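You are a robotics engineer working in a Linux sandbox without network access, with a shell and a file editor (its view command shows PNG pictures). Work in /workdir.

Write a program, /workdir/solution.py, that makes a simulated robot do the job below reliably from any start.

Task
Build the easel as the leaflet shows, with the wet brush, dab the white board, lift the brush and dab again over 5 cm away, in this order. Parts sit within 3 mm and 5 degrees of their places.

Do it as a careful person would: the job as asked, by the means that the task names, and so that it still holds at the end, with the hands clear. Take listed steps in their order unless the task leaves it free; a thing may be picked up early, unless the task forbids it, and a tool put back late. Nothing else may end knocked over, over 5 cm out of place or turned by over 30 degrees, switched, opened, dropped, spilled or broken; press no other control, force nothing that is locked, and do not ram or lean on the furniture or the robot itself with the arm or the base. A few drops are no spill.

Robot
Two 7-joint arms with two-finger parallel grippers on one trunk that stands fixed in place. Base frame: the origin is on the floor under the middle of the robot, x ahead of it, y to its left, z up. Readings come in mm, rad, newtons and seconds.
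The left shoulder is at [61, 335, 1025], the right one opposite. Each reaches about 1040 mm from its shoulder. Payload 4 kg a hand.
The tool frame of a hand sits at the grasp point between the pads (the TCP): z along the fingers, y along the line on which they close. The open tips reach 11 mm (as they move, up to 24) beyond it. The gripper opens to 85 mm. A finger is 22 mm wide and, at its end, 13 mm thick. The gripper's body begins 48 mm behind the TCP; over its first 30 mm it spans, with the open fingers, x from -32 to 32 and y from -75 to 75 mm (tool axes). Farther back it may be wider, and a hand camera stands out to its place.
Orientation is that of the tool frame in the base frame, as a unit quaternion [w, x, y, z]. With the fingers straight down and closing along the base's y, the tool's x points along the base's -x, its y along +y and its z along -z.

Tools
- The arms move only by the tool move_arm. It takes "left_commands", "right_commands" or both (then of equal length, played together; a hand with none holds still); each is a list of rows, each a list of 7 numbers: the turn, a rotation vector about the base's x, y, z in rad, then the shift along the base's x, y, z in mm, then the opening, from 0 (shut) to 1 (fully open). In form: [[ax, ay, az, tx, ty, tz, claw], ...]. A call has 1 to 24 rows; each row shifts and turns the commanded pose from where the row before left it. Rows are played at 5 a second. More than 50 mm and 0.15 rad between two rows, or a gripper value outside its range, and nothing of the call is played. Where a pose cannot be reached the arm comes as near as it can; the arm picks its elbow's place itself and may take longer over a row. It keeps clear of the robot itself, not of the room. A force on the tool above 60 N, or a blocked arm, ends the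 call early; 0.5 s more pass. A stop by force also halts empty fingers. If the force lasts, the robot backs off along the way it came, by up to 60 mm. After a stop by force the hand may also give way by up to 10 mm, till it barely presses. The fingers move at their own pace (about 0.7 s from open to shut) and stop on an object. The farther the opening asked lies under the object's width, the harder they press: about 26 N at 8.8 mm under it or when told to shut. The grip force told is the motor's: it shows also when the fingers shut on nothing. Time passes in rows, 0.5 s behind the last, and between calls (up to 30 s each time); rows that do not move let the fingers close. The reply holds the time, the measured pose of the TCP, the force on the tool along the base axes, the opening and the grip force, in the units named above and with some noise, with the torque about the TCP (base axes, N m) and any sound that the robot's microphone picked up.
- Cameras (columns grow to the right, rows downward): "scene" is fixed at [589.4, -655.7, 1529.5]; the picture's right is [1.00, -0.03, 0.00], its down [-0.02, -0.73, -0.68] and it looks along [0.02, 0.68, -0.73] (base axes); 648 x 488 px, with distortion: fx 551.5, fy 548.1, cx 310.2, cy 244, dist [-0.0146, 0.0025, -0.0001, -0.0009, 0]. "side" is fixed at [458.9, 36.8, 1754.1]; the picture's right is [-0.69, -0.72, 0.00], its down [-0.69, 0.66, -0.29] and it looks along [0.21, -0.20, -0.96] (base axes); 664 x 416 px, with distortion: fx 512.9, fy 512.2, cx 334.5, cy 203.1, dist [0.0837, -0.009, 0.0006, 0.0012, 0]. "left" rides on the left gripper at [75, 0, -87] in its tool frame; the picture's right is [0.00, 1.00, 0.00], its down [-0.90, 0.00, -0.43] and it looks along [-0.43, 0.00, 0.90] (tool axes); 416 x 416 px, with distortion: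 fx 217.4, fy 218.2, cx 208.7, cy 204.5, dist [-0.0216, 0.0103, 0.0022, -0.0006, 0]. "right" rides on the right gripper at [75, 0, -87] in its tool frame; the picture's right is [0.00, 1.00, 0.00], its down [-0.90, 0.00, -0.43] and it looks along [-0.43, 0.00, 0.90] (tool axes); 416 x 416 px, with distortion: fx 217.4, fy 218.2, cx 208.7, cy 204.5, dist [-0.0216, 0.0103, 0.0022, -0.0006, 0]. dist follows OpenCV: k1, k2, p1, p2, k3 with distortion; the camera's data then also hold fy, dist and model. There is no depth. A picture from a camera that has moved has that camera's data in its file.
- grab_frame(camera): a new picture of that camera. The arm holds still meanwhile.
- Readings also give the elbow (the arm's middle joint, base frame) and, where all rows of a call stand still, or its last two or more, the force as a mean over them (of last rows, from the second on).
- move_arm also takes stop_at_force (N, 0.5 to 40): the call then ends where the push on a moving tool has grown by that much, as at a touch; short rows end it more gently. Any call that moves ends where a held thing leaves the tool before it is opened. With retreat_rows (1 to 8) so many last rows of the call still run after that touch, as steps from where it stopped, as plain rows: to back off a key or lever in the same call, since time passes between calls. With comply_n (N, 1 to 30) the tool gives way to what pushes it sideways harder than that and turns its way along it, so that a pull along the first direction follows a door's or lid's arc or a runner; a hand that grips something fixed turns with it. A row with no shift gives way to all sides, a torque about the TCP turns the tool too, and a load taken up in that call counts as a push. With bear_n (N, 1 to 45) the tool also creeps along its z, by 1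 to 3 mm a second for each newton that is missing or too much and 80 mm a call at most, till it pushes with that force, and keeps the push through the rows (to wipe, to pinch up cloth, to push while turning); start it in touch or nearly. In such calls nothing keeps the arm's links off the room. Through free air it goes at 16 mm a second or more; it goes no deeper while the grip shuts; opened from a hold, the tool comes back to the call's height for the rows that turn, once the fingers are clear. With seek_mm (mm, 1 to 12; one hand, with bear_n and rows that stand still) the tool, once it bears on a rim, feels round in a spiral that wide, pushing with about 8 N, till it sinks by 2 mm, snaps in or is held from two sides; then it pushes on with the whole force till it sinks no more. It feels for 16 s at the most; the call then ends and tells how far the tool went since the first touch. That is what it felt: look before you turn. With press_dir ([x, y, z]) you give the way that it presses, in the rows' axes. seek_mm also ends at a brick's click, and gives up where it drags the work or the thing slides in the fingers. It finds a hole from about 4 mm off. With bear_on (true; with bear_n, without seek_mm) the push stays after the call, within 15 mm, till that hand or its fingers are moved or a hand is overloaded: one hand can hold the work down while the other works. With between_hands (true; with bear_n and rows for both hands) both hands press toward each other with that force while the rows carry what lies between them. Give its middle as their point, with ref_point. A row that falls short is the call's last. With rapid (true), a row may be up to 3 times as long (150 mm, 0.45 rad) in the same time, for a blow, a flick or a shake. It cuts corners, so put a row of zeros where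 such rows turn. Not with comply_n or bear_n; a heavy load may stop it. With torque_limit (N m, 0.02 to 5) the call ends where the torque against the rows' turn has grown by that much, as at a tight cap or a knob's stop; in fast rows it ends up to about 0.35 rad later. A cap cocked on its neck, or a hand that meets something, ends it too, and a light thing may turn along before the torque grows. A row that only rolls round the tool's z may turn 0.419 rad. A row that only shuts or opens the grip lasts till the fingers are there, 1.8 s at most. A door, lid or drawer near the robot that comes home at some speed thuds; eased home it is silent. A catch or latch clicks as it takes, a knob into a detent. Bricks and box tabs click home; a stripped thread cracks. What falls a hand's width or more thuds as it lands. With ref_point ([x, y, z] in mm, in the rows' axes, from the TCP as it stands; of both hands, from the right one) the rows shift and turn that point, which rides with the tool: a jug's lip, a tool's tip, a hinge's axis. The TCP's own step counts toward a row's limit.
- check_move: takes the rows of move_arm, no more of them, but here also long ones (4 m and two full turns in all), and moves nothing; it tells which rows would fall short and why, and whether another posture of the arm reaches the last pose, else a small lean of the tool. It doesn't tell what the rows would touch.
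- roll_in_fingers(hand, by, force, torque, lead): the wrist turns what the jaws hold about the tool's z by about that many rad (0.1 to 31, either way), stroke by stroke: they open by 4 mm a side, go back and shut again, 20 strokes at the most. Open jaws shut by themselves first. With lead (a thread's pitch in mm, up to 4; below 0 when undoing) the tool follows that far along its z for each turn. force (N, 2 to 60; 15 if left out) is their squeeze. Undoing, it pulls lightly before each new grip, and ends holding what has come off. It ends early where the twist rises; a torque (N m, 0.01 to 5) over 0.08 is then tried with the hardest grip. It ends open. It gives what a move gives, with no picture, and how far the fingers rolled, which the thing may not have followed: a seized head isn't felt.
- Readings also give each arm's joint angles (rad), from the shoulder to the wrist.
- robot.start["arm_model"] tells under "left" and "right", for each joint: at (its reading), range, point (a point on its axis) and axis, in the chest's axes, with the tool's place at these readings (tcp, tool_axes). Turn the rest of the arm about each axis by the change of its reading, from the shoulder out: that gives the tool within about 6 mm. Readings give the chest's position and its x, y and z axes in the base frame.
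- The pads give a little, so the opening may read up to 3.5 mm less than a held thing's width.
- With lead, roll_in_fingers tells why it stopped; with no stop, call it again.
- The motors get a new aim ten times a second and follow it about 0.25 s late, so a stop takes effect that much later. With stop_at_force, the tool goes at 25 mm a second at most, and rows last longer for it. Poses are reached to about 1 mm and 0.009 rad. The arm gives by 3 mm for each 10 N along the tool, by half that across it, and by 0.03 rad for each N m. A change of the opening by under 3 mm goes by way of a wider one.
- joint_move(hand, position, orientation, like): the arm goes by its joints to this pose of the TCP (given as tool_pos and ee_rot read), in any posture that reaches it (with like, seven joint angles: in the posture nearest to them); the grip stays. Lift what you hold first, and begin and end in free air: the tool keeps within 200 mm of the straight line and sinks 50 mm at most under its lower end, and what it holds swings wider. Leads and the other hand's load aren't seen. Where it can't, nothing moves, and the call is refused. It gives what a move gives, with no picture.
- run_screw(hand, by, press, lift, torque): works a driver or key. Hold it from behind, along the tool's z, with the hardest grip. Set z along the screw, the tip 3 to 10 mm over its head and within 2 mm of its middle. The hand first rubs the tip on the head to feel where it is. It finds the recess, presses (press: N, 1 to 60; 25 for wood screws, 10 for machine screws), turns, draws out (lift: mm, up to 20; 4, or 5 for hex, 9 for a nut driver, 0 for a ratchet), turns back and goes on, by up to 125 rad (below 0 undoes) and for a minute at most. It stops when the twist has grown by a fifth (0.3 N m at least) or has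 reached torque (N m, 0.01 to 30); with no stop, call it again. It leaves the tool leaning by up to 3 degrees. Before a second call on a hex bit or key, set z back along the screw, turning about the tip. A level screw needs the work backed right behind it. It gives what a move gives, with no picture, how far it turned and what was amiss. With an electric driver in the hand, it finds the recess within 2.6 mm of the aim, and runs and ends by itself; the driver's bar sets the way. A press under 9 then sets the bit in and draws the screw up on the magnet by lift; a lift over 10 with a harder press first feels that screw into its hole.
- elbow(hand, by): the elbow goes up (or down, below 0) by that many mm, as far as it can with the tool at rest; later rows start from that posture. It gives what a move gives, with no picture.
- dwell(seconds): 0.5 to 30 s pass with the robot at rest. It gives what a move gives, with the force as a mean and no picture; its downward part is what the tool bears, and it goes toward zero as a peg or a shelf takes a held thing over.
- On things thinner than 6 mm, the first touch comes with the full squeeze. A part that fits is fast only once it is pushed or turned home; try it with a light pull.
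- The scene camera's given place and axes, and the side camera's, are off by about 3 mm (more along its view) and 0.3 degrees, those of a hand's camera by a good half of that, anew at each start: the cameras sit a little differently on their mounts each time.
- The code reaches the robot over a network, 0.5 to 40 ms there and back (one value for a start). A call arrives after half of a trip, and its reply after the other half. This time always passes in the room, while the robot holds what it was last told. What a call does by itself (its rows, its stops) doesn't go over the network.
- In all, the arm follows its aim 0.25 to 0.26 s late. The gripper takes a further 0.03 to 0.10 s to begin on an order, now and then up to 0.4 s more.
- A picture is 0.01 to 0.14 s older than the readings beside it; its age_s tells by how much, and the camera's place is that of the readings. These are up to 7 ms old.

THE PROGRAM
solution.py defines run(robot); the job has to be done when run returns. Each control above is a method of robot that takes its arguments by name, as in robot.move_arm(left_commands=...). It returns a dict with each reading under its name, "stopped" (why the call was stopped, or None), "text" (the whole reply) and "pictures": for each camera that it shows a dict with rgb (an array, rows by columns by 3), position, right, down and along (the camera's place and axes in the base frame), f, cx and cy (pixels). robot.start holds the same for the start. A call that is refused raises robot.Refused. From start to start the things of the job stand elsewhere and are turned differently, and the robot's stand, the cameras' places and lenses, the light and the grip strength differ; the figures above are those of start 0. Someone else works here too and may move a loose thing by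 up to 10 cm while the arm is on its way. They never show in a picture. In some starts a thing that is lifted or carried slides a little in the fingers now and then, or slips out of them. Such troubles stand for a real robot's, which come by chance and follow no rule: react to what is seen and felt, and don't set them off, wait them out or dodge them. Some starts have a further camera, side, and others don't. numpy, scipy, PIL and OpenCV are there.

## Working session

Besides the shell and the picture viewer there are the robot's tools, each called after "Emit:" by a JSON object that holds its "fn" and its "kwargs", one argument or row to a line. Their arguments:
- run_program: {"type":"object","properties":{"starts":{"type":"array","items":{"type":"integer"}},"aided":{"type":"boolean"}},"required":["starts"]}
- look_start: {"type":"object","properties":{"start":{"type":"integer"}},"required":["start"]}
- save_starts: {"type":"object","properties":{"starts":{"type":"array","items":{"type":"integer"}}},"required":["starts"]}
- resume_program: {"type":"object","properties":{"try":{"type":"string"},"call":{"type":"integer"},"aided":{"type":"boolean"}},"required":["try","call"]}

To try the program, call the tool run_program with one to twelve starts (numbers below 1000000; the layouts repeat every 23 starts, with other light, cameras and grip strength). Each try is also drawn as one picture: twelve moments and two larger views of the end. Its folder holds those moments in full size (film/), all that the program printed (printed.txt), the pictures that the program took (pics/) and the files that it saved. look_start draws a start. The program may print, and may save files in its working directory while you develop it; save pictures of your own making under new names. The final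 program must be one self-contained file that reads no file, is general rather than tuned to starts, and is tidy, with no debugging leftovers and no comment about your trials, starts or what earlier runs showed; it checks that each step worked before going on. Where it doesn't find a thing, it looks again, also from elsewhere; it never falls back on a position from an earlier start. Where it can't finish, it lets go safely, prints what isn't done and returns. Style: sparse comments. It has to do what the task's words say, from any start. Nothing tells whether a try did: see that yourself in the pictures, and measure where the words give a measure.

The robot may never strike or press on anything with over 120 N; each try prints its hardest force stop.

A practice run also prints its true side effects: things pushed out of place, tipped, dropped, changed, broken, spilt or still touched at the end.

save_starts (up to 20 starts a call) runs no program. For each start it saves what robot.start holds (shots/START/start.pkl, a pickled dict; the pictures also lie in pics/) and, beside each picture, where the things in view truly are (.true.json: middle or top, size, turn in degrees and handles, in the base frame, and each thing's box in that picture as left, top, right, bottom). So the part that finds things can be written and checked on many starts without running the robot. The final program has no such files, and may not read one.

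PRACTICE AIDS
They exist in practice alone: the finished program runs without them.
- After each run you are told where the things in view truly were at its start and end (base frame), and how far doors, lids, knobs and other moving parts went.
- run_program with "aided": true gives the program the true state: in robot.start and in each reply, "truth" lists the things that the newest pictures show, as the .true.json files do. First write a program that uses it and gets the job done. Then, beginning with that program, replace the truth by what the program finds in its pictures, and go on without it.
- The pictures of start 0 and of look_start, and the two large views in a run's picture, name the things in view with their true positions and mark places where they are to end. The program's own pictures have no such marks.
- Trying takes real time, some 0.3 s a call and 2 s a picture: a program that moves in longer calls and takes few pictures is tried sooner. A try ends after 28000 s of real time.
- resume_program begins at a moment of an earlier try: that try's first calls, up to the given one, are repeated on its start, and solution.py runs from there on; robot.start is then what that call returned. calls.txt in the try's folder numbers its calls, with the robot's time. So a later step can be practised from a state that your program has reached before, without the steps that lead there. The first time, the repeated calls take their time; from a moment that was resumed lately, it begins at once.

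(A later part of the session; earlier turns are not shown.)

```bash
cd /workdir; cat src/e_drive.py src/f_world.py src/f_x_slide.py
```

```text
class Arm:
    def __init__(self, robot, side, world):
        self.robot, self.side, self.world = robot, side, world
        self.chain = Chain(robot.start, side)
        self.other = self.load = None
        self.opening = 85.0
        self.read(robot.start)
        self.aim = self.T

    def read(self, reply):
        get = lambda name: reply[f"{self.side}_{name}"]
        self.T = pose(get("tool_pos"), Rotation.from_quat(np.roll(get("ee_rot"), -1)).as_matrix())
        self.q, self.force, self.width = np.array(get("joint angles")), np.array(get("force")), get("gripper_width")
        if self.load:
            self.load.T = self.T @ self.load.grip

    def call(self, name, **arguments):
        reply = getattr(self.robot, name)(**arguments)
        self.read(reply)
        self.other.read(reply)
        self.aim = self.T
        for arm in (self, self.other):
            if arm.load and arm.width < 1.5:
                raise Slipped(f"the {arm.unload().name} slipped out of the fingers")
        return reply

    def rows(self, path):
        poses = np.array([self.aim] + list(path))
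        return np.c_[gap(poses[:-1], poses[1:]), np.full(len(path), self.opening / 85)].tolist()

    def play(self, path, settle=1, **options):
        """Run through the poses; returns why the arm stopped early, if it did."""
        rows = self.rows(list(path) + [path[-1]] * settle)
        for i in range(0, len(rows), 24):
            reply = self.call("move_arm", **{f"{self.side}_commands": rows[i:i + 24]}, **options)
            if reply["stopped"]:
                return reply["stopped"]
        # A small miss is mostly the motors' scatter, so only part of it is made up for.
        miss = gap(path[-1], self.T)
        if np.linalg.norm(miss[3:]) < 1.6 and np.linalg.norm(miss[:3]) < 0.02 and "bear_n" not in options:
            self.aim = shift(-0.6 * miss[3:]) @ self.T
        return None

    def move(self, goal, step=20.0, **options):
        return self.play(line(self.aim, goal, step), **options)

    def set_opening(self, width):
        self.opening = width
        self.play([self.aim], settle=0)

    def take_up(self, thing, grip):
        """Note that the shut fingers hold the thing; they have drawn it into their middle plane."""
        self.load, thing.holder = thing, self
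        thing.grip = shift((apply(inv(self.T), thing.T[:3, 3]) - grip[:3, 3]) * (1, 0, 1)) @ grip
        thing.T = self.T @ thing.grip

    def unload(self):
        thing, self.load = self.load, None
        thing.holder = thing.grip = None
        return thing

    def body(self):
        centres, radii = self.chain.balls(self.q, hand_balls(self.width))
        return apply(self.T @ inv(self.chain.forward(self.q)[0]), centres), radii

    def balls(self, q=None, width=None, load=None):
        hand = hand_balls(self.opening if width is None else width)
        shape, grip = load or ((self.load.shape, self.load.grip) if self.load else (None, None))
        if shape:
            hand = np.vstack([hand, np.c_[apply(grip, shape.balls[:, :3]), shape.balls[:, 3]]])
        return self.chain.balls(self.q if q is None else q, hand)

    def clearance(self, q, width=None, load=None, ignore=(), low=False):
        """The least distance from the arm to the room and to the other arm, for each posture."""
        centres, radii = self.balls(q, width, load)
        room = self.world.clearance(centres, (*ignore, self.load), low) - radii
        theirs, sizes = self.other.balls()
        apart = np.linalg.norm(centres[..., None, :] - theirs, axis=-1) - sizes
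        return np.minimum(room, apart.min(-1) - radii - 15).min(-1)

    def ways_out(self, T, q, free):
        """Free paths away from a pose, each with its last pose and posture."""
        postures = self.chain.fan(q)
        paths = self.chain.forward(postures)[0]
        paths[..., :3, 3] += (T - self.chain.forward(q)[0])[:3, 3]
        good = np.logical_and.accumulate(free(postures) & (self.chain.strain(postures) < self.chain.strain(q) + 1))
        return [([], T, q)] + [(list(paths[:k + 1, i]), paths[k, i], postures[k, i])
                               for k in (2, 6, 11) for i in np.flatnonzero(good[k])]

    def routes(self, goal, q_goal, free):
        """Paths to try: the straight one, then ways out of both ends joined by a sweep of the joints."""
        yield line(self.T, goal, 35, 0.12)
        pairs = itertools.product(self.ways_out(self.T, self.q, free), self.ways_out(goal, q_goal, free))
        pairs = sorted(pairs, key=lambda p: 20 * len(p[0][0] + p[1][0]) + np.linalg.norm((p[0][1] - p[1][1])[:3, 3])
                       - 0.5 * (p[0][1] + p[1][1])[2, 3])
        tries = [(pair, 0.5) for pair in pairs[:100] + pairs[100::8]] + list(itertools.product(pairs[:400:10], HALF_WAYS))
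        for ((up, _, qa), (down, _, qb)), share in tries:
            middle = qa + (qb - qa) * share
            postures = np.vstack([np.linspace(qa, middle, 120), np.linspace(middle, qb, 120)])
            if free(postures[40:-1:40]).all() and free(postures[::8]).all():
                sweep = self.chain.forward(postures)[0]
                steps = np.linalg.norm(gap(sweep[:-1], sweep[1:]).reshape(-1, 2, 3), axis=2)
                length = np.cumsum((steps / (0.11, 32)).max(1))
                picks = np.searchsorted(length, np.linspace(0, length[-1], int(length[-1]) + 2)[1:-1])
                yield up + list(sweep[1:][picks]) + down[::-1] + [goal]

    def free_test(self, q_goal, margin):
        """A test for postures on the way; near the two ends it asks for little more room than there is."""
        ends = np.array([self.q, q_goal])
        places, room = self.chain.forward(ends)[0][:, :3, 3], self.clearance(ends)
        room = np.minimum(0.7 * room, room) - 0.5

        def free(q, slack=0.0):
            away = np.linalg.norm(self.chain.forward(q)[0][..., None, :3, 3] - places, axis=-1)
            need = np.minimum(max(margin, 16), (room + 0.07 * away).min(-1))
            return self.clearance(q) >= need - slack * np.abs(need)

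        return free

    def route(self, goal, q_goal, margin):
        """A free path to the goal and the posture at its end, or None."""
        free, best = self.free_test(q_goal, margin), None
        for path in itertools.islice(self.routes(goal, q_goal, free), 10):
            q = self.chain.follow(self.q, path)
            if q is None or not free(q, 0.25).all() or not free(np.linspace(np.vstack([self.q, q[:-1]]), q, 5)[1:-1], 0.25).all():
                continue
            excess = float(self.chain.strain(q[-1]) - self.chain.strain(q_goal))
            if best is None or excess < best[0]:
                best = excess, path, q[-1]
            if excess < 0.25:
                break
        return best and best[1:]

    def raise_elbow(self):
        q = self.chain.solve([self.T], self.q)[0][0]
        height = self.chain.forward(np.array([self.q, q]))[1][:, 3, 2]
        if height[1] - height[0] > 30 and self.clearance(self.q) > 15:
            self.call("elbow", hand=self.side, by=float(height[1] - height[0]))

    def travel(self, goals, costs=0.0, margin=12, check=None):
        """Go to the easiest of the goals that can be reached (and passes the check); returns its index."""
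        self.raise_elbow()
        q, strain = self.chain.solve(goals, self.q)
        total = strain + costs
        tried = 0
        for i in np.argsort(total):
            if not total[i] < 50 or tried > 12:
                break
            if self.clearance(q[i]) < margin or (check and not check(i, q[i])):
                continue
            tried += 1
            found = self.route(goals[i], q[i], margin)
            if found and (not check or check(i, found[1])):
                stopped = self.play(found[0])
                if not stopped and distance(self.T, goals[i])[0] > 2:
                    stopped = self.move(goals[i])
                if stopped or distance(self.T, goals[i])[0] > 6:
                    raise Trouble(f"the {self.side} arm was held up on its way")
                return i
        raise NoWay(f"the {self.side} arm finds no way")


def viewpoint(target, reach, azimuth, dip, roll=0.0, above=0.3):
    """The tool pose from which the hand camera sees the target clear of the fingers."""
    along = heading(azimuth, dip)
    right = heading(azimuth - np.pi / 2)
    camera = pose(target - along * reach, np.array([right, np.cross(along, right), along]).T)
    return camera @ turn(Z * roll) @ turn(-X * above) @ inv(LENS)


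# ---------------------------------------------------------------- the table

FLAT = np.array([1e-5, 1e-5, 0.2, 15, 15, 1e-3])
IN_SLOT = np.array([0.01, 0.06, 0.01, 0.7, 1.5, 0.3])
IN_HAND = np.array([0.15, 0.004, 0.004, 0.3, 10, 10])
FREE = np.array([0.1, 0.1, 0.1, 8, 8, 8])
CELL = 8.0


def likely_places(group, views, table, centre, span, swing):
    """Poses, best first, at which the first of a rigid group of things would explain the pictures' shades."""
    base = flat(*group[0].T[:2, 3], table, yaw_of(group[0].T))
    probes = [(point, shade, weight / len(points)) for thing in group for points, shade, weight in thing.shape.probes
              for point in apply(inv(base) @ thing.T, points)]
    pitch, rim = 3.0, 45
    xs, ys = (c + pitch * np.arange(-rim - int(s / pitch), rim + 1 + int(s / pitch)) for c, s in zip(centre, span))
    grid = np.stack(np.meshgrid(xs, ys, [table], indexing="ij"), -1)[:, :, 0]
    shades = [np.dstack([view.shades() * view.free[..., None], view.free]) for view in views]
    maps = {}
    for level in {round(point[2] / 5) for point, _, _ in probes}:
        total = sum(sample(image, view.project(grid + Z * level * 5)) for view, image in zip(views, shades))
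        maps[level] = np.moveaxis(cv2.GaussianBlur(total[..., :5] / (total[..., 5:] + 0.3), (0, 0), 0.7), -1, 0).copy()
    yaws = yaw_of(base) + np.arange(-swing, swing, 4) * DEG
    scores = np.zeros((len(yaws), len(xs) - 2 * rim, len(ys) - 2 * rim), np.float32)
    for score, yaw in zip(scores, yaws):
        R = turn(Z * yaw)[:2, :3]
        for point, shade, weight in probes:
            i, j = np.clip(np.round(R @ point / pitch).astype(int), -rim, rim) + rim
            score += weight * maps[round(point[2] / 5)][shade, i:i + score.shape[0], j:j + score.shape[1]]
    best, turns = scores.max(0), scores.argmax(0)
    for _ in range(3):
        i, j = np.unravel_index(best.argmax(), best.shape)
        if best[i, j] < 0.15 * sum(max(weight, 0) for _, _, weight in probes):
            return
        yield flat(xs[i + rim], ys[j + rim], table, yaws[turns[i, j]]) @ inv(base), best[i, j] / sum(max(weight, 0) for _, _, weight in probes)
        best[max(i - 5, 0):i + 6, max(j - 5, 0):j + 6] = 0


class World:
    """The table with the job's things on it, and the heights of whatever else stands there."""

    def __init__(self, robot):
        self.robot = robot
        self.table, self.edge = 740.0, 480.0
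        self.things = []
        self.arms = left, right = [Arm(robot, side, self) for side in ("left", "right")]
        left.other, right.other = right, left
        self.fixed = [name for name in robot.start["pictures"] if name not in ("left", "right")]
        self.cameras = {name: Camera(0.3, 3) for name in self.fixed + ["left", "right"]}
        self.origin = np.array([380.0, -700.0, 0.0])
        self.size = np.array([100, 176, 36])
        self.heights = np.zeros(self.size[:2])
        self.room = None

    def look(self, name):
        return View(self.robot.grab_frame(camera=name)["pictures"][name], self.cameras[name], self)

    def overview(self):
        return [self.look(name) for name in self.fixed]

    def find(self, group, views, centre=(720, 0), span=(230, 430), enough=0.45, swing=88):
        """Search the pictures for a group of things that stand together; says whether it was found."""
        before = group[0].T
        best = enough, before
        for change, score in likely_places(group, views, self.table, centre, span, swing):
            carry(group, change @ before)
            share = fit([group], views, FLAT, reaches=(5, 4, 3, 3))
            self.debug.append((round(float(score), 2), round(float(share), 2)))
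            if share > best[0]:
                best = share, group[0].T
            if share > 0.6:
                break
        carry(group, best[1])
        return best[1] is not before

    def align(self, views):
        """Work out how the fixed cameras sit on their mounts from the things already found."""
        for view in views:
            view.camera.error = np.zeros(6)
        fit([self.things], views, FLAT / 1e4, [view.camera for view in views], reaches=(14, 10, 7, 5, 3))

    def cells(self):
        axes = [o + CELL * np.arange(n) for o, n in zip(self.origin + Z * (self.table + 4), self.size)]
        return np.stack(np.meshgrid(*axes, indexing="ij"), -1)

    def map_clutter(self, views):
        """Carve away all space through which a camera sees the bare table or a known thing."""
        cells = self.cells()
        full, empty = np.zeros((2,) + cells.shape[:3], bool)
        for view in views:
            h, w = view.free.shape
            rays = view.rays(np.stack(np.meshgrid(np.arange(1, w, 3), np.arange(1, h, 3)), -1))
            known = view.depth(rays.reshape(-1, 3), self.things).reshape(rays.shape[:2]).astype(np.float32)
            known = cv2.resize(cv2.erode(np.minimum(known, 1e4), np.ones((3, 3))), (w, h), interpolation=cv2.INTER_NEAREST)
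            bare = cv2.erode(cv2.blur(view.shades()[..., TABLE], (3, 3)), np.ones((3, 3)))
            seen = sample(np.dstack([view.free, bare, known]), view.project(cells).reshape(len(cells), -1, 2))
            free, bare, known = np.moveaxis(seen.reshape(cells.shape), -1, 0)
            ahead = np.linalg.norm(cells - view.T[:3, 3], axis=-1) < known
            empty |= (free > 0.9) & ahead & ((bare > 0.6) | (known < 9e3))
            full |= (free > 0.9) & ahead
        rows = np.flatnonzero(empty[:, 40:-40, 0].mean(1) > 0.3)
        self.edge = cells[rows[0], 0, 0, 0] - CELL / 2
        heights = np.cumprod(full & ~empty, -1).sum(-1) * CELL
        heights[:rows[0] + 2] = 0
        for thing in self.things:
            heights[thing.shape.clearance(apply(inv(thing.T), cells[:, :, 0])) < 14] = 0
        self.heights = heights * cv2.morphologyEx(np.uint8(heights > 0), cv2.MORPH_OPEN, np.ones((3, 3)))
        self.room = distance_transform_edt(cells[..., 2] - self.table > self.heights[..., None]) * CELL - CELL / 2

    def clearance(self, points, ignore=(), low=False):
        """How far the points are from the table and from what stands on it."""
        room = points[..., 2] - self.table - (0 if low else 15)
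        room = np.maximum(room, self.edge - 10 - points[..., 0])
        if self.room is None:
            return np.minimum(room, np.maximum(points[..., 2] - self.table - 230, self.edge + 40 - points[..., 0]))
        return np.minimum(room, self.nearest(points, ignore))

    def nearest(self, points, ignore=()):
        at = (points - self.origin - Z * (self.table + 4)) / CELL
        cell = np.clip(np.round(at).astype(int), 0, self.size - 1)
        room = np.hypot(self.room[tuple(np.moveaxis(cell, -1, 0))], np.linalg.norm(at - cell, axis=-1) * CELL)
        for thing in self.things:
            if thing not in ignore and not thing.holder:
                local = apply(inv(thing.T), points)
                near = np.linalg.norm(local - thing.shape.centre, axis=-1) < thing.shape.radius + 90
                room[near] = np.minimum(room[near], thing.shape.clearance(local[near]))
        return room


# ---------------------------------------------------------------- sliding the foot

def foot_path(world, foot, keep_off, content):
    """Poses through which the foot can slide to a handy place, facing the robot; one pose if it is at one.

    The built easel is to keep off the points given; a place that is worse than the best by no more than content will do.
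    """
    steps = np.array([10.0, 10.0, 10 * DEG])
    start = np.r_[foot.T[:2, 3], yaw_of(foot.T)]
    x, y, yaw = np.meshgrid(*(start[i] + steps[i] * (np.arange(2 * n + 1) - n) for i, n in enumerate((17, 17, 27))), indexing="ij")
    span = np.arange(-280, 281, 4)
    room = world.nearest(lattice(start[0] + span, start[1] + span, world.table + 20), [foot]).reshape(len(span), -1)
    rim = np.vstack([fence(75, 65, 0), box(-75, 75, -65, 65, 0, 0)[::2]]) @ (1, 1j, 0)
    rim = (x + 1j * y)[..., None] + np.exp(1j * yaw)[..., None] * rim
    free = room[tuple(np.round((part - middle - span[0]) / 4).astype(int)
                      for part, middle in zip((rim.real, rim.imag), start))].min(-1)
    overhang = world.edge - rim.real.min(-1)
    toll = 3 * ramp(free, 45, 0) ** 2 + 30 * ramp(free, 8, -4) + 30 * ramp(overhang, 0, 40) + 3 * ramp(x, 720, 800)
    behind = np.stack([x - 30 * np.sin(yaw), y + 30 * np.cos(yaw)], -1)
    stretch = np.linalg.norm(behind - world.arms[0].chain.shoulder[:2], axis=-1)
    unhandy = (3 * (wrap(yaw + 100 * DEG) / (10 * DEG)) ** 2 + 12 * (np.maximum(stretch - 640, 0) / 40) ** 2
               + 2 * (np.maximum(np.abs(y - 20) - 40, 0) / 30) ** 2 + 4 * toll + 100 * ramp(overhang, -4, 20))
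    for point in keep_off:
        unhandy += 30 * ramp(np.hypot(x - point[0], y - point[1]), 96, 72)
    lengths = np.linalg.norm(lattice(*[(-1, 0, 1)] * 3), axis=1).reshape(3, 3, 3)
    value = unhandy
    for _ in range(45):
        value = np.minimum(value, grey_erosion(value, structure=-lengths, mode="nearest") + toll)
    nodes = [np.array(x.shape) // 2]
    while unhandy[tuple(nodes[-1])] > value[tuple(nodes[-1])] + content * (len(nodes) == 1) and len(nodes) < 45:
        near = np.clip(nodes[-1] + lattice(*[(-1, 0, 1)] * 3).astype(int), 0, np.array(x.shape) - 1)
        nodes.append(near[np.argmin(value[tuple(near.T)] + np.where(lengths.ravel() > 0, lengths.ravel(), np.inf))])
    places = start + steps * (nodes - nodes[0])
    places[1:-1] = uniform_filter1d(places, 3, axis=0)[1:-1]
    return np.array([flat(x, y, world.table, yaw) for x, y, yaw in places])


def wall_presses():
    """Tool poses, in the foot's frame, with the shut fingers 6 mm outside a wall: [wall, spot, lean and roll]."""
    tips, presses = hand_balls(0)[:4], []
    for wall, spot, out, aside, roll in lattice(range(4), (-35, 0, 35), (3, 20, 36), (-25, 0, 25), range(4)):
        T = turn(Y * out * DEG) @ turn(X * aside * DEG) @ turn(Z * roll * np.pi / 2) @ turn(Y * np.pi)
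        centres = apply(T, tips[:, :3])
        place = np.array([(75, 65)[int(wall) % 2] + 13, spot * (1 if wall < 2 else -1), 11.5])
        place -= (centres[:, 0].min(), centres[:, 1].mean(), centres[:, 2].min())
        presses.append(turn(Z * wall * np.pi / 2) @ shift(place) @ T)
    return np.reshape(presses, (4, 3, -1, 4, 4))


def press_progress(arm, foot, path, presses):
    """For each press, the arm's postures along the path, how many steps it lasts, and its strain."""
    world, hand = arm.world, hand_balls(0)
    postures, lasts, strain = np.zeros((len(presses), len(path), 7)), np.zeros(len(presses), int), np.zeros(len(presses))
    goals = path[0] @ presses
    wrists = np.linalg.norm(goals[:, :3, 3] - 310 * goals[:, :3, 2] - arm.chain.shoulder, axis=1)
    balls = hand[:, :3] @ np.swapaxes(goals[:, :3, :3], 1, 2) + goals[:, None, :3, 3]
    live = np.flatnonzero((wrists < 735) & ((world.nearest(balls, [foot]) - hand[:, 3]).min(1) > 3))
    if len(live):
        q, cost = arm.chain.solve(goals[live])
        live, q = live[cost < 4], q[cost < 4]
    for k, place in enumerate(path):
        if not len(live):
            break
        q, good = arm.chain.advance(q, place @ presses[live])
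        centres, radii = arm.chain.balls(q, hand)
        now = arm.chain.strain(q)
        good &= (now < 4) & ((world.clearance(centres, [foot], low=True) - radii).min(1) > 3)
        live, q = live[good], q[good]
        postures[live, k], lasts[live], strain[live] = q, k, np.maximum(strain[live], now[good])
    return postures, lasts, strain


def strokes(world, foot, path):
    """Ways for the two hands to slide the foot between them, best first: (steps, a press for each arm)."""
    presses, hand = wall_presses(), hand_balls(0)
    flat_presses, numbers = presses.reshape(-1, 4, 4), np.arange(presses[..., 0, 0].size).reshape(presses.shape[:3])
    runs = [press_progress(arm, foot, path, flat_presses) for arm in world.arms]
    found = []
    for wall, spot in np.ndindex(4, 3):
        sides = []
        for arm, (postures, lasts, strain), own in zip(world.arms, runs, (numbers[wall, spot], numbers[wall - 2, spot])):
            best = [i for i in sorted(own, key=lambda i: strain[i] - lasts[i])[:10] if lasts[i]]
            sides.append([(i, lasts[i], strain[i], *arm.chain.balls(postures[i, :lasts[i] + 1], hand)) for i in best])
        for (i, n, a, these, radii), (j, m, b, those, _) in itertools.product(*sides):
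            steps = min(n, m)
            apart = np.linalg.norm(these[:steps + 1, :, None] - those[:steps + 1, None], axis=-1) - radii - radii[:, None]
            steps = int(np.logical_and.accumulate(apart.min((1, 2)) > 26).sum()) - 1
            if steps > 0:
                found.append((steps - 0.4 * (a + b) - 0.4 * (spot != 1), steps, flat_presses[[i, j]]))
    return [(steps, pair) for _, steps, pair in sorted(found, key=lambda stroke: -stroke[0])]
```

```bash
cd /workdir; cat src/g_job.py; cat dev/full.py dev/mk.sh
```

```text
# ---------------------------------------------------------------- the job

class Job:
    def __init__(self, robot):
        self.world = world = World(robot)
        self.left, self.right = world.arms

        def thing(name, shape, x=0, z=0):
            return Thing(name, shape, shift(x, 0, world.table + z))

        self.foot, self.tray = thing("foot", FOOT), thing("parts tray", TRAY)
        self.cheeks = [thing("cheek", CHEEK, x, 6) for x in (-42, 0)]
        self.bar = thing("cross bar", BAR, 42, 9)
        self.block, self.board = thing("board holder", BLOCK), thing("board", BOARD, 0, 6)
        self.rest, self.brush = thing("brush rest", REST), thing("brush", BRUSH, 0, 28)
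        self.easel = [self.foot]
        self.groups = [self.easel, [self.tray, *self.cheeks, self.bar], [self.block, self.board], [self.rest, self.brush]]

    # ------------------------------------------------------------ looking

    def park(self, arm):
        side = np.sign(arm.chain.shoulder[1])
        places = [(x, side * y, z) for x, y, z in ((450, 500, 1060), (470, 440, 1080), (400, 560, 1080), (500, 500, 1130))]
        if np.linalg.norm(arm.T[:3, 3] - places[0]) > 5:
            arm.travel([tool(place, -Z, -Y) for place in places], np.arange(4.0))

    def look_from(self, arm, target, reach, azimuth, dip, roll=0):
        """Take a picture of the target from about there (angles in degrees)."""
        options = lattice((0, 40, 90), (0, 15, -15, 30, -30), (0, 10, -10))
        goals = [viewpoint(target, reach + far, (azimuth + round_) * DEG, (dip + up) * DEG, roll * DEG)
                 for far, round_, up in options]
        costs = np.abs(options) @ (0.012, 0.03, 0.03)
        arm.travel(goals, costs, margin=25)
        return self.world.look(arm.side)

    def survey(self):
        world = self.world
        for arm in sorted(world.arms, key=lambda arm: -abs(arm.T[1, 3])):
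            self.park(arm)
        overview, missing = world.overview(), list(self.groups)
        views = list(overview)
        for spots in (((690, 220, 10), (720, 50, 35)), ((800, 150, 0), (620, 0, 50)), ((760, 330, -15), (800, -60, 25))):
            for arm, side in ((self.left, 1), (self.right, -1)):
                for x, y, azimuth in spots:
                    views.append(self.look_from(arm, np.array([x, side * y, world.table]), 400, -side * azimuth, 62))
                self.park(arm)
            for group in list(missing):
                world.things += group
                if world.find(group, views, enough=0.36, swing=180):
                    missing.remove(group)
                    world.align(overview)
                else:
                    del world.things[-len(group):]
            if not missing:
                break
        else:
            raise Trouble(f"the {missing[0][0].name} was not found")
        world.map_clutter(views)
        close = self.calibrate()
        fit(self.groups, views + close, FLAT, [world.cameras[name] for name in world.fixed], reaches=(4, 3, 3))
        world.debug.append([round(match(g), 2) for g in self.groups])
        for group in [group for group in self.groups if match(group) < 0.45]:
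            if not world.find(group, views + close, swing=180):
                self.search(group, [])
        world.map_clutter(views + close)
        self.find_front(views + close)

    def calibrate(self):
        """Work out how the hand cameras sit on their mounts from pictures all round the foot."""
        world, foot = self.world, self.foot
        cameras = [world.cameras[arm.side] for arm in world.arms]
        for _ in range(3):
            views = []
            for arm, side in ((self.left, 1), (self.right, -1)):
                for azimuth, dip, roll in ((65, 55, 0), (30, 75, 100), (0, 55, 0), (30, 75, -100)):
                    views.append(self.look_from(arm, foot.at(0, 0, FOOT_TOP), 230, -side * azimuth, dip, roll))
                self.park(arm)
            fit([[foot]], views, FLAT + (0, 0, 0, 0, 0, 3), cameras, reaches=(6, 4, 3, 2, 2, 2))
            if all(found >= 0.4 * expected for found, expected in foot.matches):
                for group in self.groups[1:]:
                    carry(group, shift(Z * (foot.T[2, 3] - world.table)) @ group[0].T)
                world.table = foot.T[2, 3]
                return views
            for camera in cameras:
                camera.error = np.zeros(6)
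            self.search(self.easel, world.overview())
        raise Trouble("the foot does not look as it should")

    def label_evidence(self, view):
        """Above zero if the picture shows that the foot's label is where it is thought to be."""
        evidence = 0.0
        for side in (-1, 1):
            middle = apply(self.foot.T, lattice(np.linspace(-22, 22, 23), side * 65.2, (8, 10, 12)))
            beside = apply(self.foot.T, lattice((-55, -48, -41, 41, 48, 55), side * 65.2, (8, 10, 12)))
            shown = [points[view.sees(points, self.world.things)] for points in (middle, beside)]
            if len(shown[0]) > 30 and len(shown[1]) > 5:
                label, wall = (np.mean(sample(view.rgb, view.project(points))) for points in shown)
                top, bottom, end = view.project(apply(self.foot.T, [(0, side * 65, 18), (0, side * 65, 0), (1, side * 65, 18)]))
                height = abs(np.linalg.det([bottom - top, unit(end - top)]))
                evidence += side * np.clip((label / wall - 0.8) / 0.15, -1, 1) * ramp(height, 3, 8)
                if height > 3: self.world.debug.append((side, round(float(label / wall), 2), round(float(height), 1)))
        return evidence

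    def find_front(self, views):
        foot = self.foot
        evidence = sum(self.label_evidence(view) for view in views)
        for arm, side in itertools.product(self.world.arms, (-1, 1)):
            facing = -side * foot.T[:3, 1]
            if abs(evidence) < 1.2 and facing @ unit(foot.T[:3, 3] - arm.chain.shoulder) > -0.1:
                try:
                    view = self.look_from(arm, foot.at(0, side * 65, 9), 230, np.arctan2(facing[1], facing[0]) / DEG, 50)
                    self.park(arm)
                except Trouble:
                    continue
                fit([self.easel], [view], FLAT)
                evidence += self.label_evidence(view)
        self.world.debug.append(evidence)
        if abs(evidence) < 0.3:
            raise Trouble("the foot's label was not seen")
        if evidence < 0:
            foot.move(foot.T @ turn(Z * np.pi))

    def search(self, group, views):
        """Find a group that is not where it was, from further places if need be."""
        world, was = self.world, group[0].T[:3, 3]
        print("   search", group[0].name)
        views = list(views)
        for azimuth in (10, 45):
            for arm in world.arms:
                if not arm.load:
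                    side = np.sign(arm.chain.shoulder[1])
                    views.append(self.look_from(arm, was + Z * 40, 420, -side * azimuth, 62))
                    self.park(arm)
            if world.find(group, views):
                return
        raise Trouble(f"the {group[0].name} was not found again")

    def stayed(self, group, views):
        """Whether the group still stands where it did; either way its pose is brought up to date."""
        before, poses = group[0].T, [thing.T for thing in group]
        share = fit([group], views, FLAT)
        if group[0] in (self.tray, self.block):
            for part in group[1:]:
                self.settle_in_slot(part, views)
            share = fit([group], views, FLAT, reaches=(2, 2))
        print("   stayed", group[0].name, round(share, 2), np.sum([t.matches for t in group], 1).ravel().round(), xyz(inv(before) @ group[0].T)[:4])
        if share < 0.6:
            views, fitted = views + self.world.overview(), group[0].T
            share = fit([group], views, FLAT, reaches=(3,))
            carry(group, fitted)
            print("   with overview", round(share, 2))
            if not self.world.find(group, views, before[:2, 3], (130, 130), max(share + 0.12, 0.45)) and share < 0.45:
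                for thing, T in zip(group, poses):
                    thing.T = T
                self.search(group, views)
        offset, angle = distance(before, group[0].T)
        return offset < 4 and angle < 3 * DEG

    def glance(self):
        """Check by the fixed cameras that nothing has been moved."""
        views = self.world.overview()
        for group in self.groups:
            before = group[0].T
            share = fit([group], views, FLAT, reaches=(3,))
            carry(group, before)
            self.world.debug.append(round(share, 2))
            if share < 0.4 and sum(n for thing in group for _, n in thing.matches) > 80:
                self.world.find(group, views, before[:2, 3], (130, 130), share + 0.2)
def go(job):
    steps=[('survey',job.survey),('foot',job.face_foot),('c0',lambda:job.fit_cheek(job.cheeks[0],CHEEK_PLACES[0])),('c1',lambda:job.fit_cheek(job.cheeks[1],CHEEK_PLACES[1])),('bar',job.fit_bar),('board',job.fit_board),('brush',job.take_brush),('d0',lambda:job.dab(-35)),('d1',lambda:job.dab(35)),('back',job.return_brush)]
    names=[n for n,f in steps];first=names.index(STATE.split('state_')[1][:-4])+1 if STATE else 0
    for n,f in steps[first:]:
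        f();mark(job,n)
#!/bin/bash
# mk.sh script [state call]
cd /workdir; (cat src/*.py dev/harness.py $1; echo "STATE,CALL='$2',${3:-0}") > solution.py; python -m pyflakes solution.py 2>/dev/null | grep -v "imported but unused\|redefinition"; python -m py_compile solution.py
```

```bash
cd /workdir; cat src/h_hands.py
```

```text
    # ------------------------------------------------------------ handling

    def group_of(self, thing):
        return next(group for group in self.groups if thing in group)

    def passable(self, arm, q, stops, **state):
        """The posture after straight moves through the stops, or None if they cannot be made."""
        for start, stop in zip(stops, stops[1:]):
            postures = None if q is None else arm.chain.follow(q, line(start, stop, 10))
            if postures is None or arm.clearance(postures, low=True, **state).min() < 1:
                return None
            q = postures[-1]
        return q

    def reach_for(self, options, thing, lift):
        """Bring an open hand before the thing, for the easiest hold that serves here and at its place.

        The options are, for each arm, a list of holds.
        """
        def check(i, q):
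            hold, pick, put, here = holds[i], picks[i], puts[i], thing.T
            q = self.passable(arm, q, [pick @ BACK, pick], width=hold.width)
            q = self.passable(arm, q, [pick, shift(Z * lift) @ pick], width=5, ignore=self.group_of(thing)[:1] + [thing])
            if q is None or hold.place is None:
                return q is not None
            thing.T = put @ hold.grip
            ends = [self.passable(arm, q_put[i], [put, put @ BACK], width=16),
                    self.passable(arm, q_put[i], [put, shift(thing.T[:3, 2] * 40) @ put], width=5, ignore=[thing])]
            thing.T = here
            return all(end is not None for end in ends)

        plans = []
        for arm, holds in options.items():
            picks = np.array([thing.T @ turn(Z * hold.twist) @ inv(hold.grip) for hold in holds])
            puts = np.array([pick if hold.place is None else self.foot.T @ hold.place @ inv(hold.grip)
                             for hold, pick in zip(holds, picks)])
            q_put, strain = arm.chain.solve(puts)
            costs = [hold.cost for hold in holds] + strain + arm.chain.solve(picks)[1]
            plans += [(cost, arm, holds, picks, puts, q_put, np.where(costs < cost + 1, costs, np.inf))
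                      for cost in costs.min() + np.array([0, 1.5, 6]) if np.isfinite(cost)]
        for _, arm, holds, picks, puts, q_put, costs in sorted(plans, key=lambda plan: plan[0]):
            arm.opening = max(hold.width for hold in holds)
            try:
                i = arm.travel(picks @ BACK, costs, margin=8, check=check)
            except NoWay:
                continue
            print("   hold", thing.name, arm.side, i, round(costs[i], 1), holds[i].twist / DEG, arm.q)
            return arm, holds[i]
        raise Trouble(f"the {thing.name} is out of reach")

    def settle_in_slot(self, thing, views):
        """Fit a part that may lean either way in its slot."""
        start, best = thing.T, (-1, None)
        for lean in (0, -0.08, 0.08):
            thing.T = start @ turn(Y * lean, Z * 6)
            best = max(best, (fit([[thing]], views, IN_SLOT, reaches=(4, 3, 2)), thing.T), key=lambda pair: pair[0])
            if best[0] > 0.8:
                break
        thing.T = best[1]
        print("   slot", thing.name, round(best[0], 2), xyz(inv(start) @ thing.T))
        return best[0]

    def take(self, thing, options, lift, thickness, inspect):
        """Pick the thing out of its holder; returns the arm and the hold."""
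        group = self.group_of(thing)
        for _ in range(5):
            views = inspect()
            if not self.stayed(group, views):
                continue
            arm, hold = self.reach_for(options(), thing, lift)
            if arm.opening != hold.width:
                arm.set_opening(hold.width)
            views.append(self.world.look(arm.side))
            if not self.stayed(group, views[-1:]):
                continue
            fit([[thing]], views, FREE / 4, reaches=(3, 2, 2))
            goal = thing.T @ turn(Z * hold.twist) @ inv(hold.grip)
            arm.move(goal @ BACK @ shift(Z * 15))
            blocked = arm.move(goal, stop_at_force=5)
            print("   approach", blocked, xyz(inv(goal) @ arm.T), arm.force)
            if not blocked:
                arm.set_opening(0)
                print("   width", arm.width, arm.force)
                if abs(arm.width - thickness) < 2.5:
                    carry(group, thing.T @ turn(Z * hold.twist) @ inv(thing.T) @ group[0].T)
                    group.remove(thing)
                    arm.take_up(thing, hold.grip)
                    blocked = arm.move(shift(Z * lift) @ arm.aim, stop_at_force=15)
                    print("   lifted", blocked, arm.width, arm.force)
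                    if blocked:
                        raise Trouble(f"the {thing.name} is stuck")
                    return arm, hold
                arm.set_opening(hold.width)
            arm.move(goal @ BACK)
        raise Trouble(f"the {thing.name} could not be picked up")

    def check_load(self, arm, views):
        """Measure how the thing sits in the fingers."""
        thing = arm.load
        start, best = thing.T, (-1, None)
        for sink, spin in itertools.product((0, 8, 16), (0, -0.12, 0.12)):
            thing.move(shift(-Z * sink) @ turn(arm.T[:3, 1] * spin, arm.T[:3, 3]) @ start)
            best = max(best, (fit([[thing]], views, IN_HAND, reaches=(6, 4, 3, 2, 2)), thing.T), key=lambda pair: pair[0])
            if best[0] > 0.6:
                break
        thing.move(best[1])
        print("   load", thing.name, round(best[0], 2), xyz(inv(start) @ thing.T), np.array(thing.matches).ravel().round())

    def seat(self, thing, group, place, watch, way):
        """Lower the held thing into its place on the first of the group."""
        arm, base = thing.holder, group[0]

        def tool_at(x, y, height, entry=way.entry):
            return base.T @ shift(x, y, 0) @ entry @ place @ shift(Z * height) @ inv(thing.grip)

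        def height():
            return apply(inv(base.T @ place), thing.T[:3, 3])[2]

        def bring():
            stops = [tool_at(0, 0, way.depth + 6), tool_at(0, 0, 0)]
            return way.hovers[arm.travel([tool_at(*hover) for hover in way.hovers], np.arange(len(way.hovers)), margin=3,
                                         check=lambda i, q: arm.chain.follow(q, stops) is not None)]

        hover = bring()
        views = watch()
        for x, y in [(0, 0)] * 2 + way.misses * 2:
            views = [*(views or [self.world.look(arm.other.side)]), self.world.look(arm.side)]
            if not self.stayed(group, views):
                self.park(arm.other)
                hover = bring()
                views = watch()
                continue
            self.check_load(arm, views)
            views = None
            arm.play(line(arm.aim, tool_at(x, y, way.depth + 10)) + [tool_at(x, y, way.depth + 5)])
            print("   above", xyz(inv(base.T @ place) @ thing.T))
            stopped = arm.move(tool_at(x, y, -3), step=2, stop_at_force=way.force)
            print("   down", bool(stopped), xyz(inv(base.T @ place) @ thing.T), arm.force)
            if thing is self.bar and height() < 14:
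                self.draw_bar_in(arm, height, tool_at(0, 0, 0, np.eye(4)))
            if height() < 3.5:
                break
            arm.move(shift(base.T[:3, :3] @ place[:3, 2] * (way.depth + 5 - height())) @ arm.aim, step=4, comply_n=1.5)
            arm.move(tool_at(*hover))
        else:
            raise Trouble(f"the {thing.name} does not go into its place")
        if thing in self.cheeks:
            stopped = arm.move(shift(-Z * 8) @ arm.aim, step=1, stop_at_force=12)
            print("   home", bool(stopped), xyz(inv(base.T @ place) @ thing.T), arm.force)
        self.let_go(arm, 26 if thing is self.brush else 16)
        thing.T = base.T @ place
        group.append(thing)

    def draw_bar_in(self, arm, height, upright):
        """Draw the bar lightly forward over the cheeks till it drops into their slots, and press it home.

        Drawn the other way, it would tip them.
        """
        forward = -self.foot.T[:3, 1]
        for _ in range(6):
            if height() < 8.3 or arm.force @ forward < -5:
                break
            arm.play([shift(forward * 0.4 * k) @ arm.aim for k in (1, 2, 3, 4)], settle=0, bear_n=3, press_dir=[0, 0, -1])
            print("   draw", xyz(inv(self.foot.T) @ self.bar.T), arm.force)
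        if height() < 8.3:
            goal = turn(gap(arm.aim, upright)[:3], self.bar.at(0, 0, 10)) @ arm.aim
            arm.play(line(arm.aim, goal, 1, 0.02), settle=6, bear_n=7, comply_n=1.5, press_dir=[0, 0, -1])
            print("   pressed", xyz(inv(self.foot.T) @ self.bar.T), arm.force)

    def let_go(self, arm, width):
        arm.unload()
        arm.set_opening(width)
        arm.move(arm.aim @ BACK)

    # ------------------------------------------------------------ building

    def azimuth(self, thing):
        """The direction of a thing's own y, in degrees."""
        return wrap(yaw_of(thing.T) + np.pi / 2) / DEG

    def face_foot(self):
        """Slide the foot round between both hands till its front faces the robot."""
        world = self.world
        for stroke in range(12):
            self.glance()
            path = foot_path(world, self.foot, apply(self.bar.T, [(-68, 0, 0), (68, 0, 0)]), 5 + stroke)
            if len(path) == 1:
                return
            for steps, presses in strokes(world, self.foot, path)[:40:3]:
                try:
                    self.slide(path[:steps + 1], presses)
                    break
                except NoWay:
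                    continue
            else:
                break
            self.stayed(self.easel, self.inspect(self.foot, (0, 0, 0), 300, 65) + world.overview())
            print("   foot", steps, len(path) - 1, xyz(self.foot.T), xyz(inv(path[steps]) @ self.foot.T))
        raise Trouble("the foot could not be turned to face the robot")

    def slide(self, path, presses):
        foot, arms = self.foot, self.world.arms
        for arm, press in zip(arms, presses):
            arm.opening = 0
            arm.travel([shift(Z * 40) @ foot.T @ press], margin=6, check=lambda i, q: arm.chain.follow(q, path @ press) is not None)
        if self.stayed(self.easel, [self.world.look(arm.side) for arm in arms]):
            if not any(arm.move(foot.T @ press, step=5, stop_at_force=8) for arm, press in zip(arms, presses)):
                self.squeeze([path[0]] * 6)
                places = [path[0]] + [T for A, B in zip(path, path[1:]) for T in line(A, B, 6, 0.05)]
                for i in range(0, len(places) - 1, 24):
                    if not self.squeeze(places[i:i + 25]):
                        break
                self.part_hands()
            for arm in arms:
                arm.move(shift(Z * 40) @ arm.T)
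        for arm in arms:
            arm.opening = 85
            self.park(arm)

    def squeeze(self, places):
        """Carry the foot through the poses, pressed between the hands; says whether that went through."""
        foot, right, places = self.foot, self.right, np.array(places)
        rows, before = np.c_[gap(places[:-1], places[1:]), np.zeros(len(places) - 1)].tolist(), right.T
        reply = right.call("move_arm", left_commands=rows, right_commands=rows, between_hands=True, bear_n=18,
                           ref_point=(foot.at(0, 0, 29) - right.T[:3, 3]).tolist())
        self.left.aim = self.left.T
        print("   squeeze", reply["stopped"], self.left.force, right.force)
        if np.any(rows):
            moved = right.T @ inv(before) @ foot.T
            foot.T = flat(*moved[:2, 3], self.world.table, yaw_of(moved))
        return not reply["stopped"] and distance(foot.T, places[-1])[0] < 15

    def part_hands(self):
        """Ease the hands apart till neither presses on the foot."""
        left, right = self.world.arms
        out = unit((left.T - right.T)[:3, 3] * (1, 1, 0))
        for _ in range(12):
            free = max(abs(arm.force @ out) for arm in (left, right)) < 2
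            rows = [[[0, 0, 0, *step, 0], [0] * 7] for step in (4 * out, -4 * out)]
            left.call("move_arm", left_commands=rows[0], right_commands=rows[1])
            right.aim = right.T
            print("   part", left.force, right.force, np.linalg.norm((left.T - right.T)[:3, 3]).round(1))
            if free:
                return
        raise Trouble("the hands do not come off the foot")

    def inspect_tray(self):
        self.left.opening = 85
        return [self.look_from(self.left, self.tray.at(-15, 0, 70), 250, self.azimuth(self.tray) - 40, 55)]

    def fit_cheek(self, cheek, place):
        self.glance()
        arm, hold = self.take(cheek, lambda: {self.left: cheek_holds(place)}, 30, 5, self.inspect_tray)
        watch = lambda: [self.look_from(arm.other, cheek.at(0, 0, 30), 220, self.azimuth(self.foot) + 85, 35)]
        self.seat(cheek, self.easel, place, watch, CHEEK_WAY)
        self.verify(cheek, place, [self.world.look(a.side) for a in self.world.arms])
        self.park(arm.other)

    def fit_bar(self):
        self.glance()
        arm, hold = self.take(self.bar, lambda: {self.left: bar_holds()}, 30, 5, self.inspect_tray)
        watch = lambda: [self.look_from(arm.other, self.bar.at(0, 0, 0), 230, self.azimuth(self.foot) + 25, 35)]
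        self.seat(self.bar, self.easel, hold.place, watch, BAR_WAY)
        self.verify(self.bar, hold.place, [self.world.look(a.side) for a in self.world.arms])
        self.park(arm.other)
        self.park(arm)

    def inspect(self, thing, target, reach, dip):
        """A picture from the arm on the thing's side."""
        arm = self.left if thing.T[1, 3] > 0 else self.right
        toward = thing.T[:3, 3] - arm.chain.shoulder
        view = self.look_from(arm, thing.at(target), reach, np.arctan2(toward[1], toward[0]) / DEG, dip)
        self.park(arm)
        return [view]

    def fit_board(self):
        board = self.board

        def options():
            if board.T[1, 1] < 0:
                board.T = board.T @ turn(Z * np.pi)
            return {self.left: board_holds(1), self.right: board_holds(-1)}

        self.glance()
        arm, hold = self.take(board, options, 60, 4, lambda: self.inspect(board, (0, 0, 90), 320, 45))
        aside = 5 * np.sign(arm.chain.shoulder[1])
        watch = lambda: [self.look_from(arm.other, board.at(0, 0, 70), 300, self.azimuth(self.foot) + aside, 52)]
        self.seat(board, self.easel, hold.place, watch, BOARD_WAY)
        self.verify(board, hold.place, [self.world.look(a.side) for a in self.world.arms])
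        self.park(arm.other)
        self.park(arm)

    def take_brush(self):
        self.glance()
        options = lambda: {arm: brush_holds() for arm in self.world.arms}
        self.take(self.brush, options, 35, 11, lambda: self.inspect(self.brush, (0, 0, 0), 260, 65))

    def dab(self, across):
        """Touch the board with the brush till a mark shows there; returns the mark's place on the board."""
        arm, brush, foot = self.brush.holder, self.brush, self.foot
        angles = lattice((0, 15, -15, 30, -30), (10, 25, -5))

        def tool_at(off, i):
            return foot.T @ dab_pose(across, off, *angles[i]) @ inv(brush.grip)

        depths = [1.5, 3, 4.5, 6.5]
        for _ in range(8):
            i = arm.travel([tool_at(30, i) for i in range(len(angles))], np.abs(angles - (0, 10)).sum(1) / 30, margin=8,
                           check=lambda i, q: arm.chain.follow(q, [tool_at(-5, i)]) is not None)
            aside = 50 * np.sign(arm.chain.shoulder[1])
            views = [self.look_from(arm.other, brush.at(0, 70, 0), 260, self.azimuth(foot) + aside, 30), self.world.look(arm.side)]
            if not self.stayed(self.easel, views):
                continue
            self.check_load(arm, views)
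            arm.move(tool_at(6, i))
            # The board gives way at a touch too light to feel, so the brush goes in by measure.
            stopped = arm.move(tool_at(-depths.pop(0), i), step=1, stop_at_force=2)
            print("   dab", stopped, apply(inv(self.board.T), brush.at(0, TIP, 0)), arm.force)
            arm.move(tool_at(40, i))
            mark = self.paint_mark(self.world.look(arm.other.side), across)
            print("   mark", mark)
            if mark is not None:
                return mark
            if not depths:
                break
        raise Trouble("the brush leaves no mark on the board")

    def paint_mark(self, view, across):
        """Where on the board's face a blue mark shows near that spot, if one does."""
        steps = np.arange(-12, 12.1, 0.5)
        spots = lattice(-2.3, across + steps, DAB_HEIGHT + steps)
        points = apply(self.foot.T @ BOARD_PLACE, spots)
        seen = np.isinf(view.depth(points - view.T[:3, 3], [self.brush])) & (sample(view.free, view.project(points)) > 0.9)
        r, _, b = sample(view.rgb, view.project(points)).T
        cool = (b - r) / (b + r + 0.05)
        paint = seen & (cool > np.median(cool) + 0.12)
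        print("   paint", seen.mean().round(2), paint.sum(), np.median(cool).round(2), cool[seen].max(initial=0).round(2))
        return spots[paint].mean(0) if paint.sum() >= 12 else None

    def return_brush(self):
        arm = self.brush.holder
        self.park(arm.other)
        self.seat(self.brush, self.group_of(self.rest), BRUSH_PLACE, self.world.overview, BRUSH_WAY)
        self.park(arm)

    def verify(self, thing, place, views):
        self.stayed(self.easel, views)
        share = fit([[thing]], views, FREE / 2, reaches=(4, 3, 2, 2))
        print("   verify", thing.name, round(share, 2), xyz(inv(self.foot.T @ place) @ thing.T))
        thing.T = self.foot.T @ place
```

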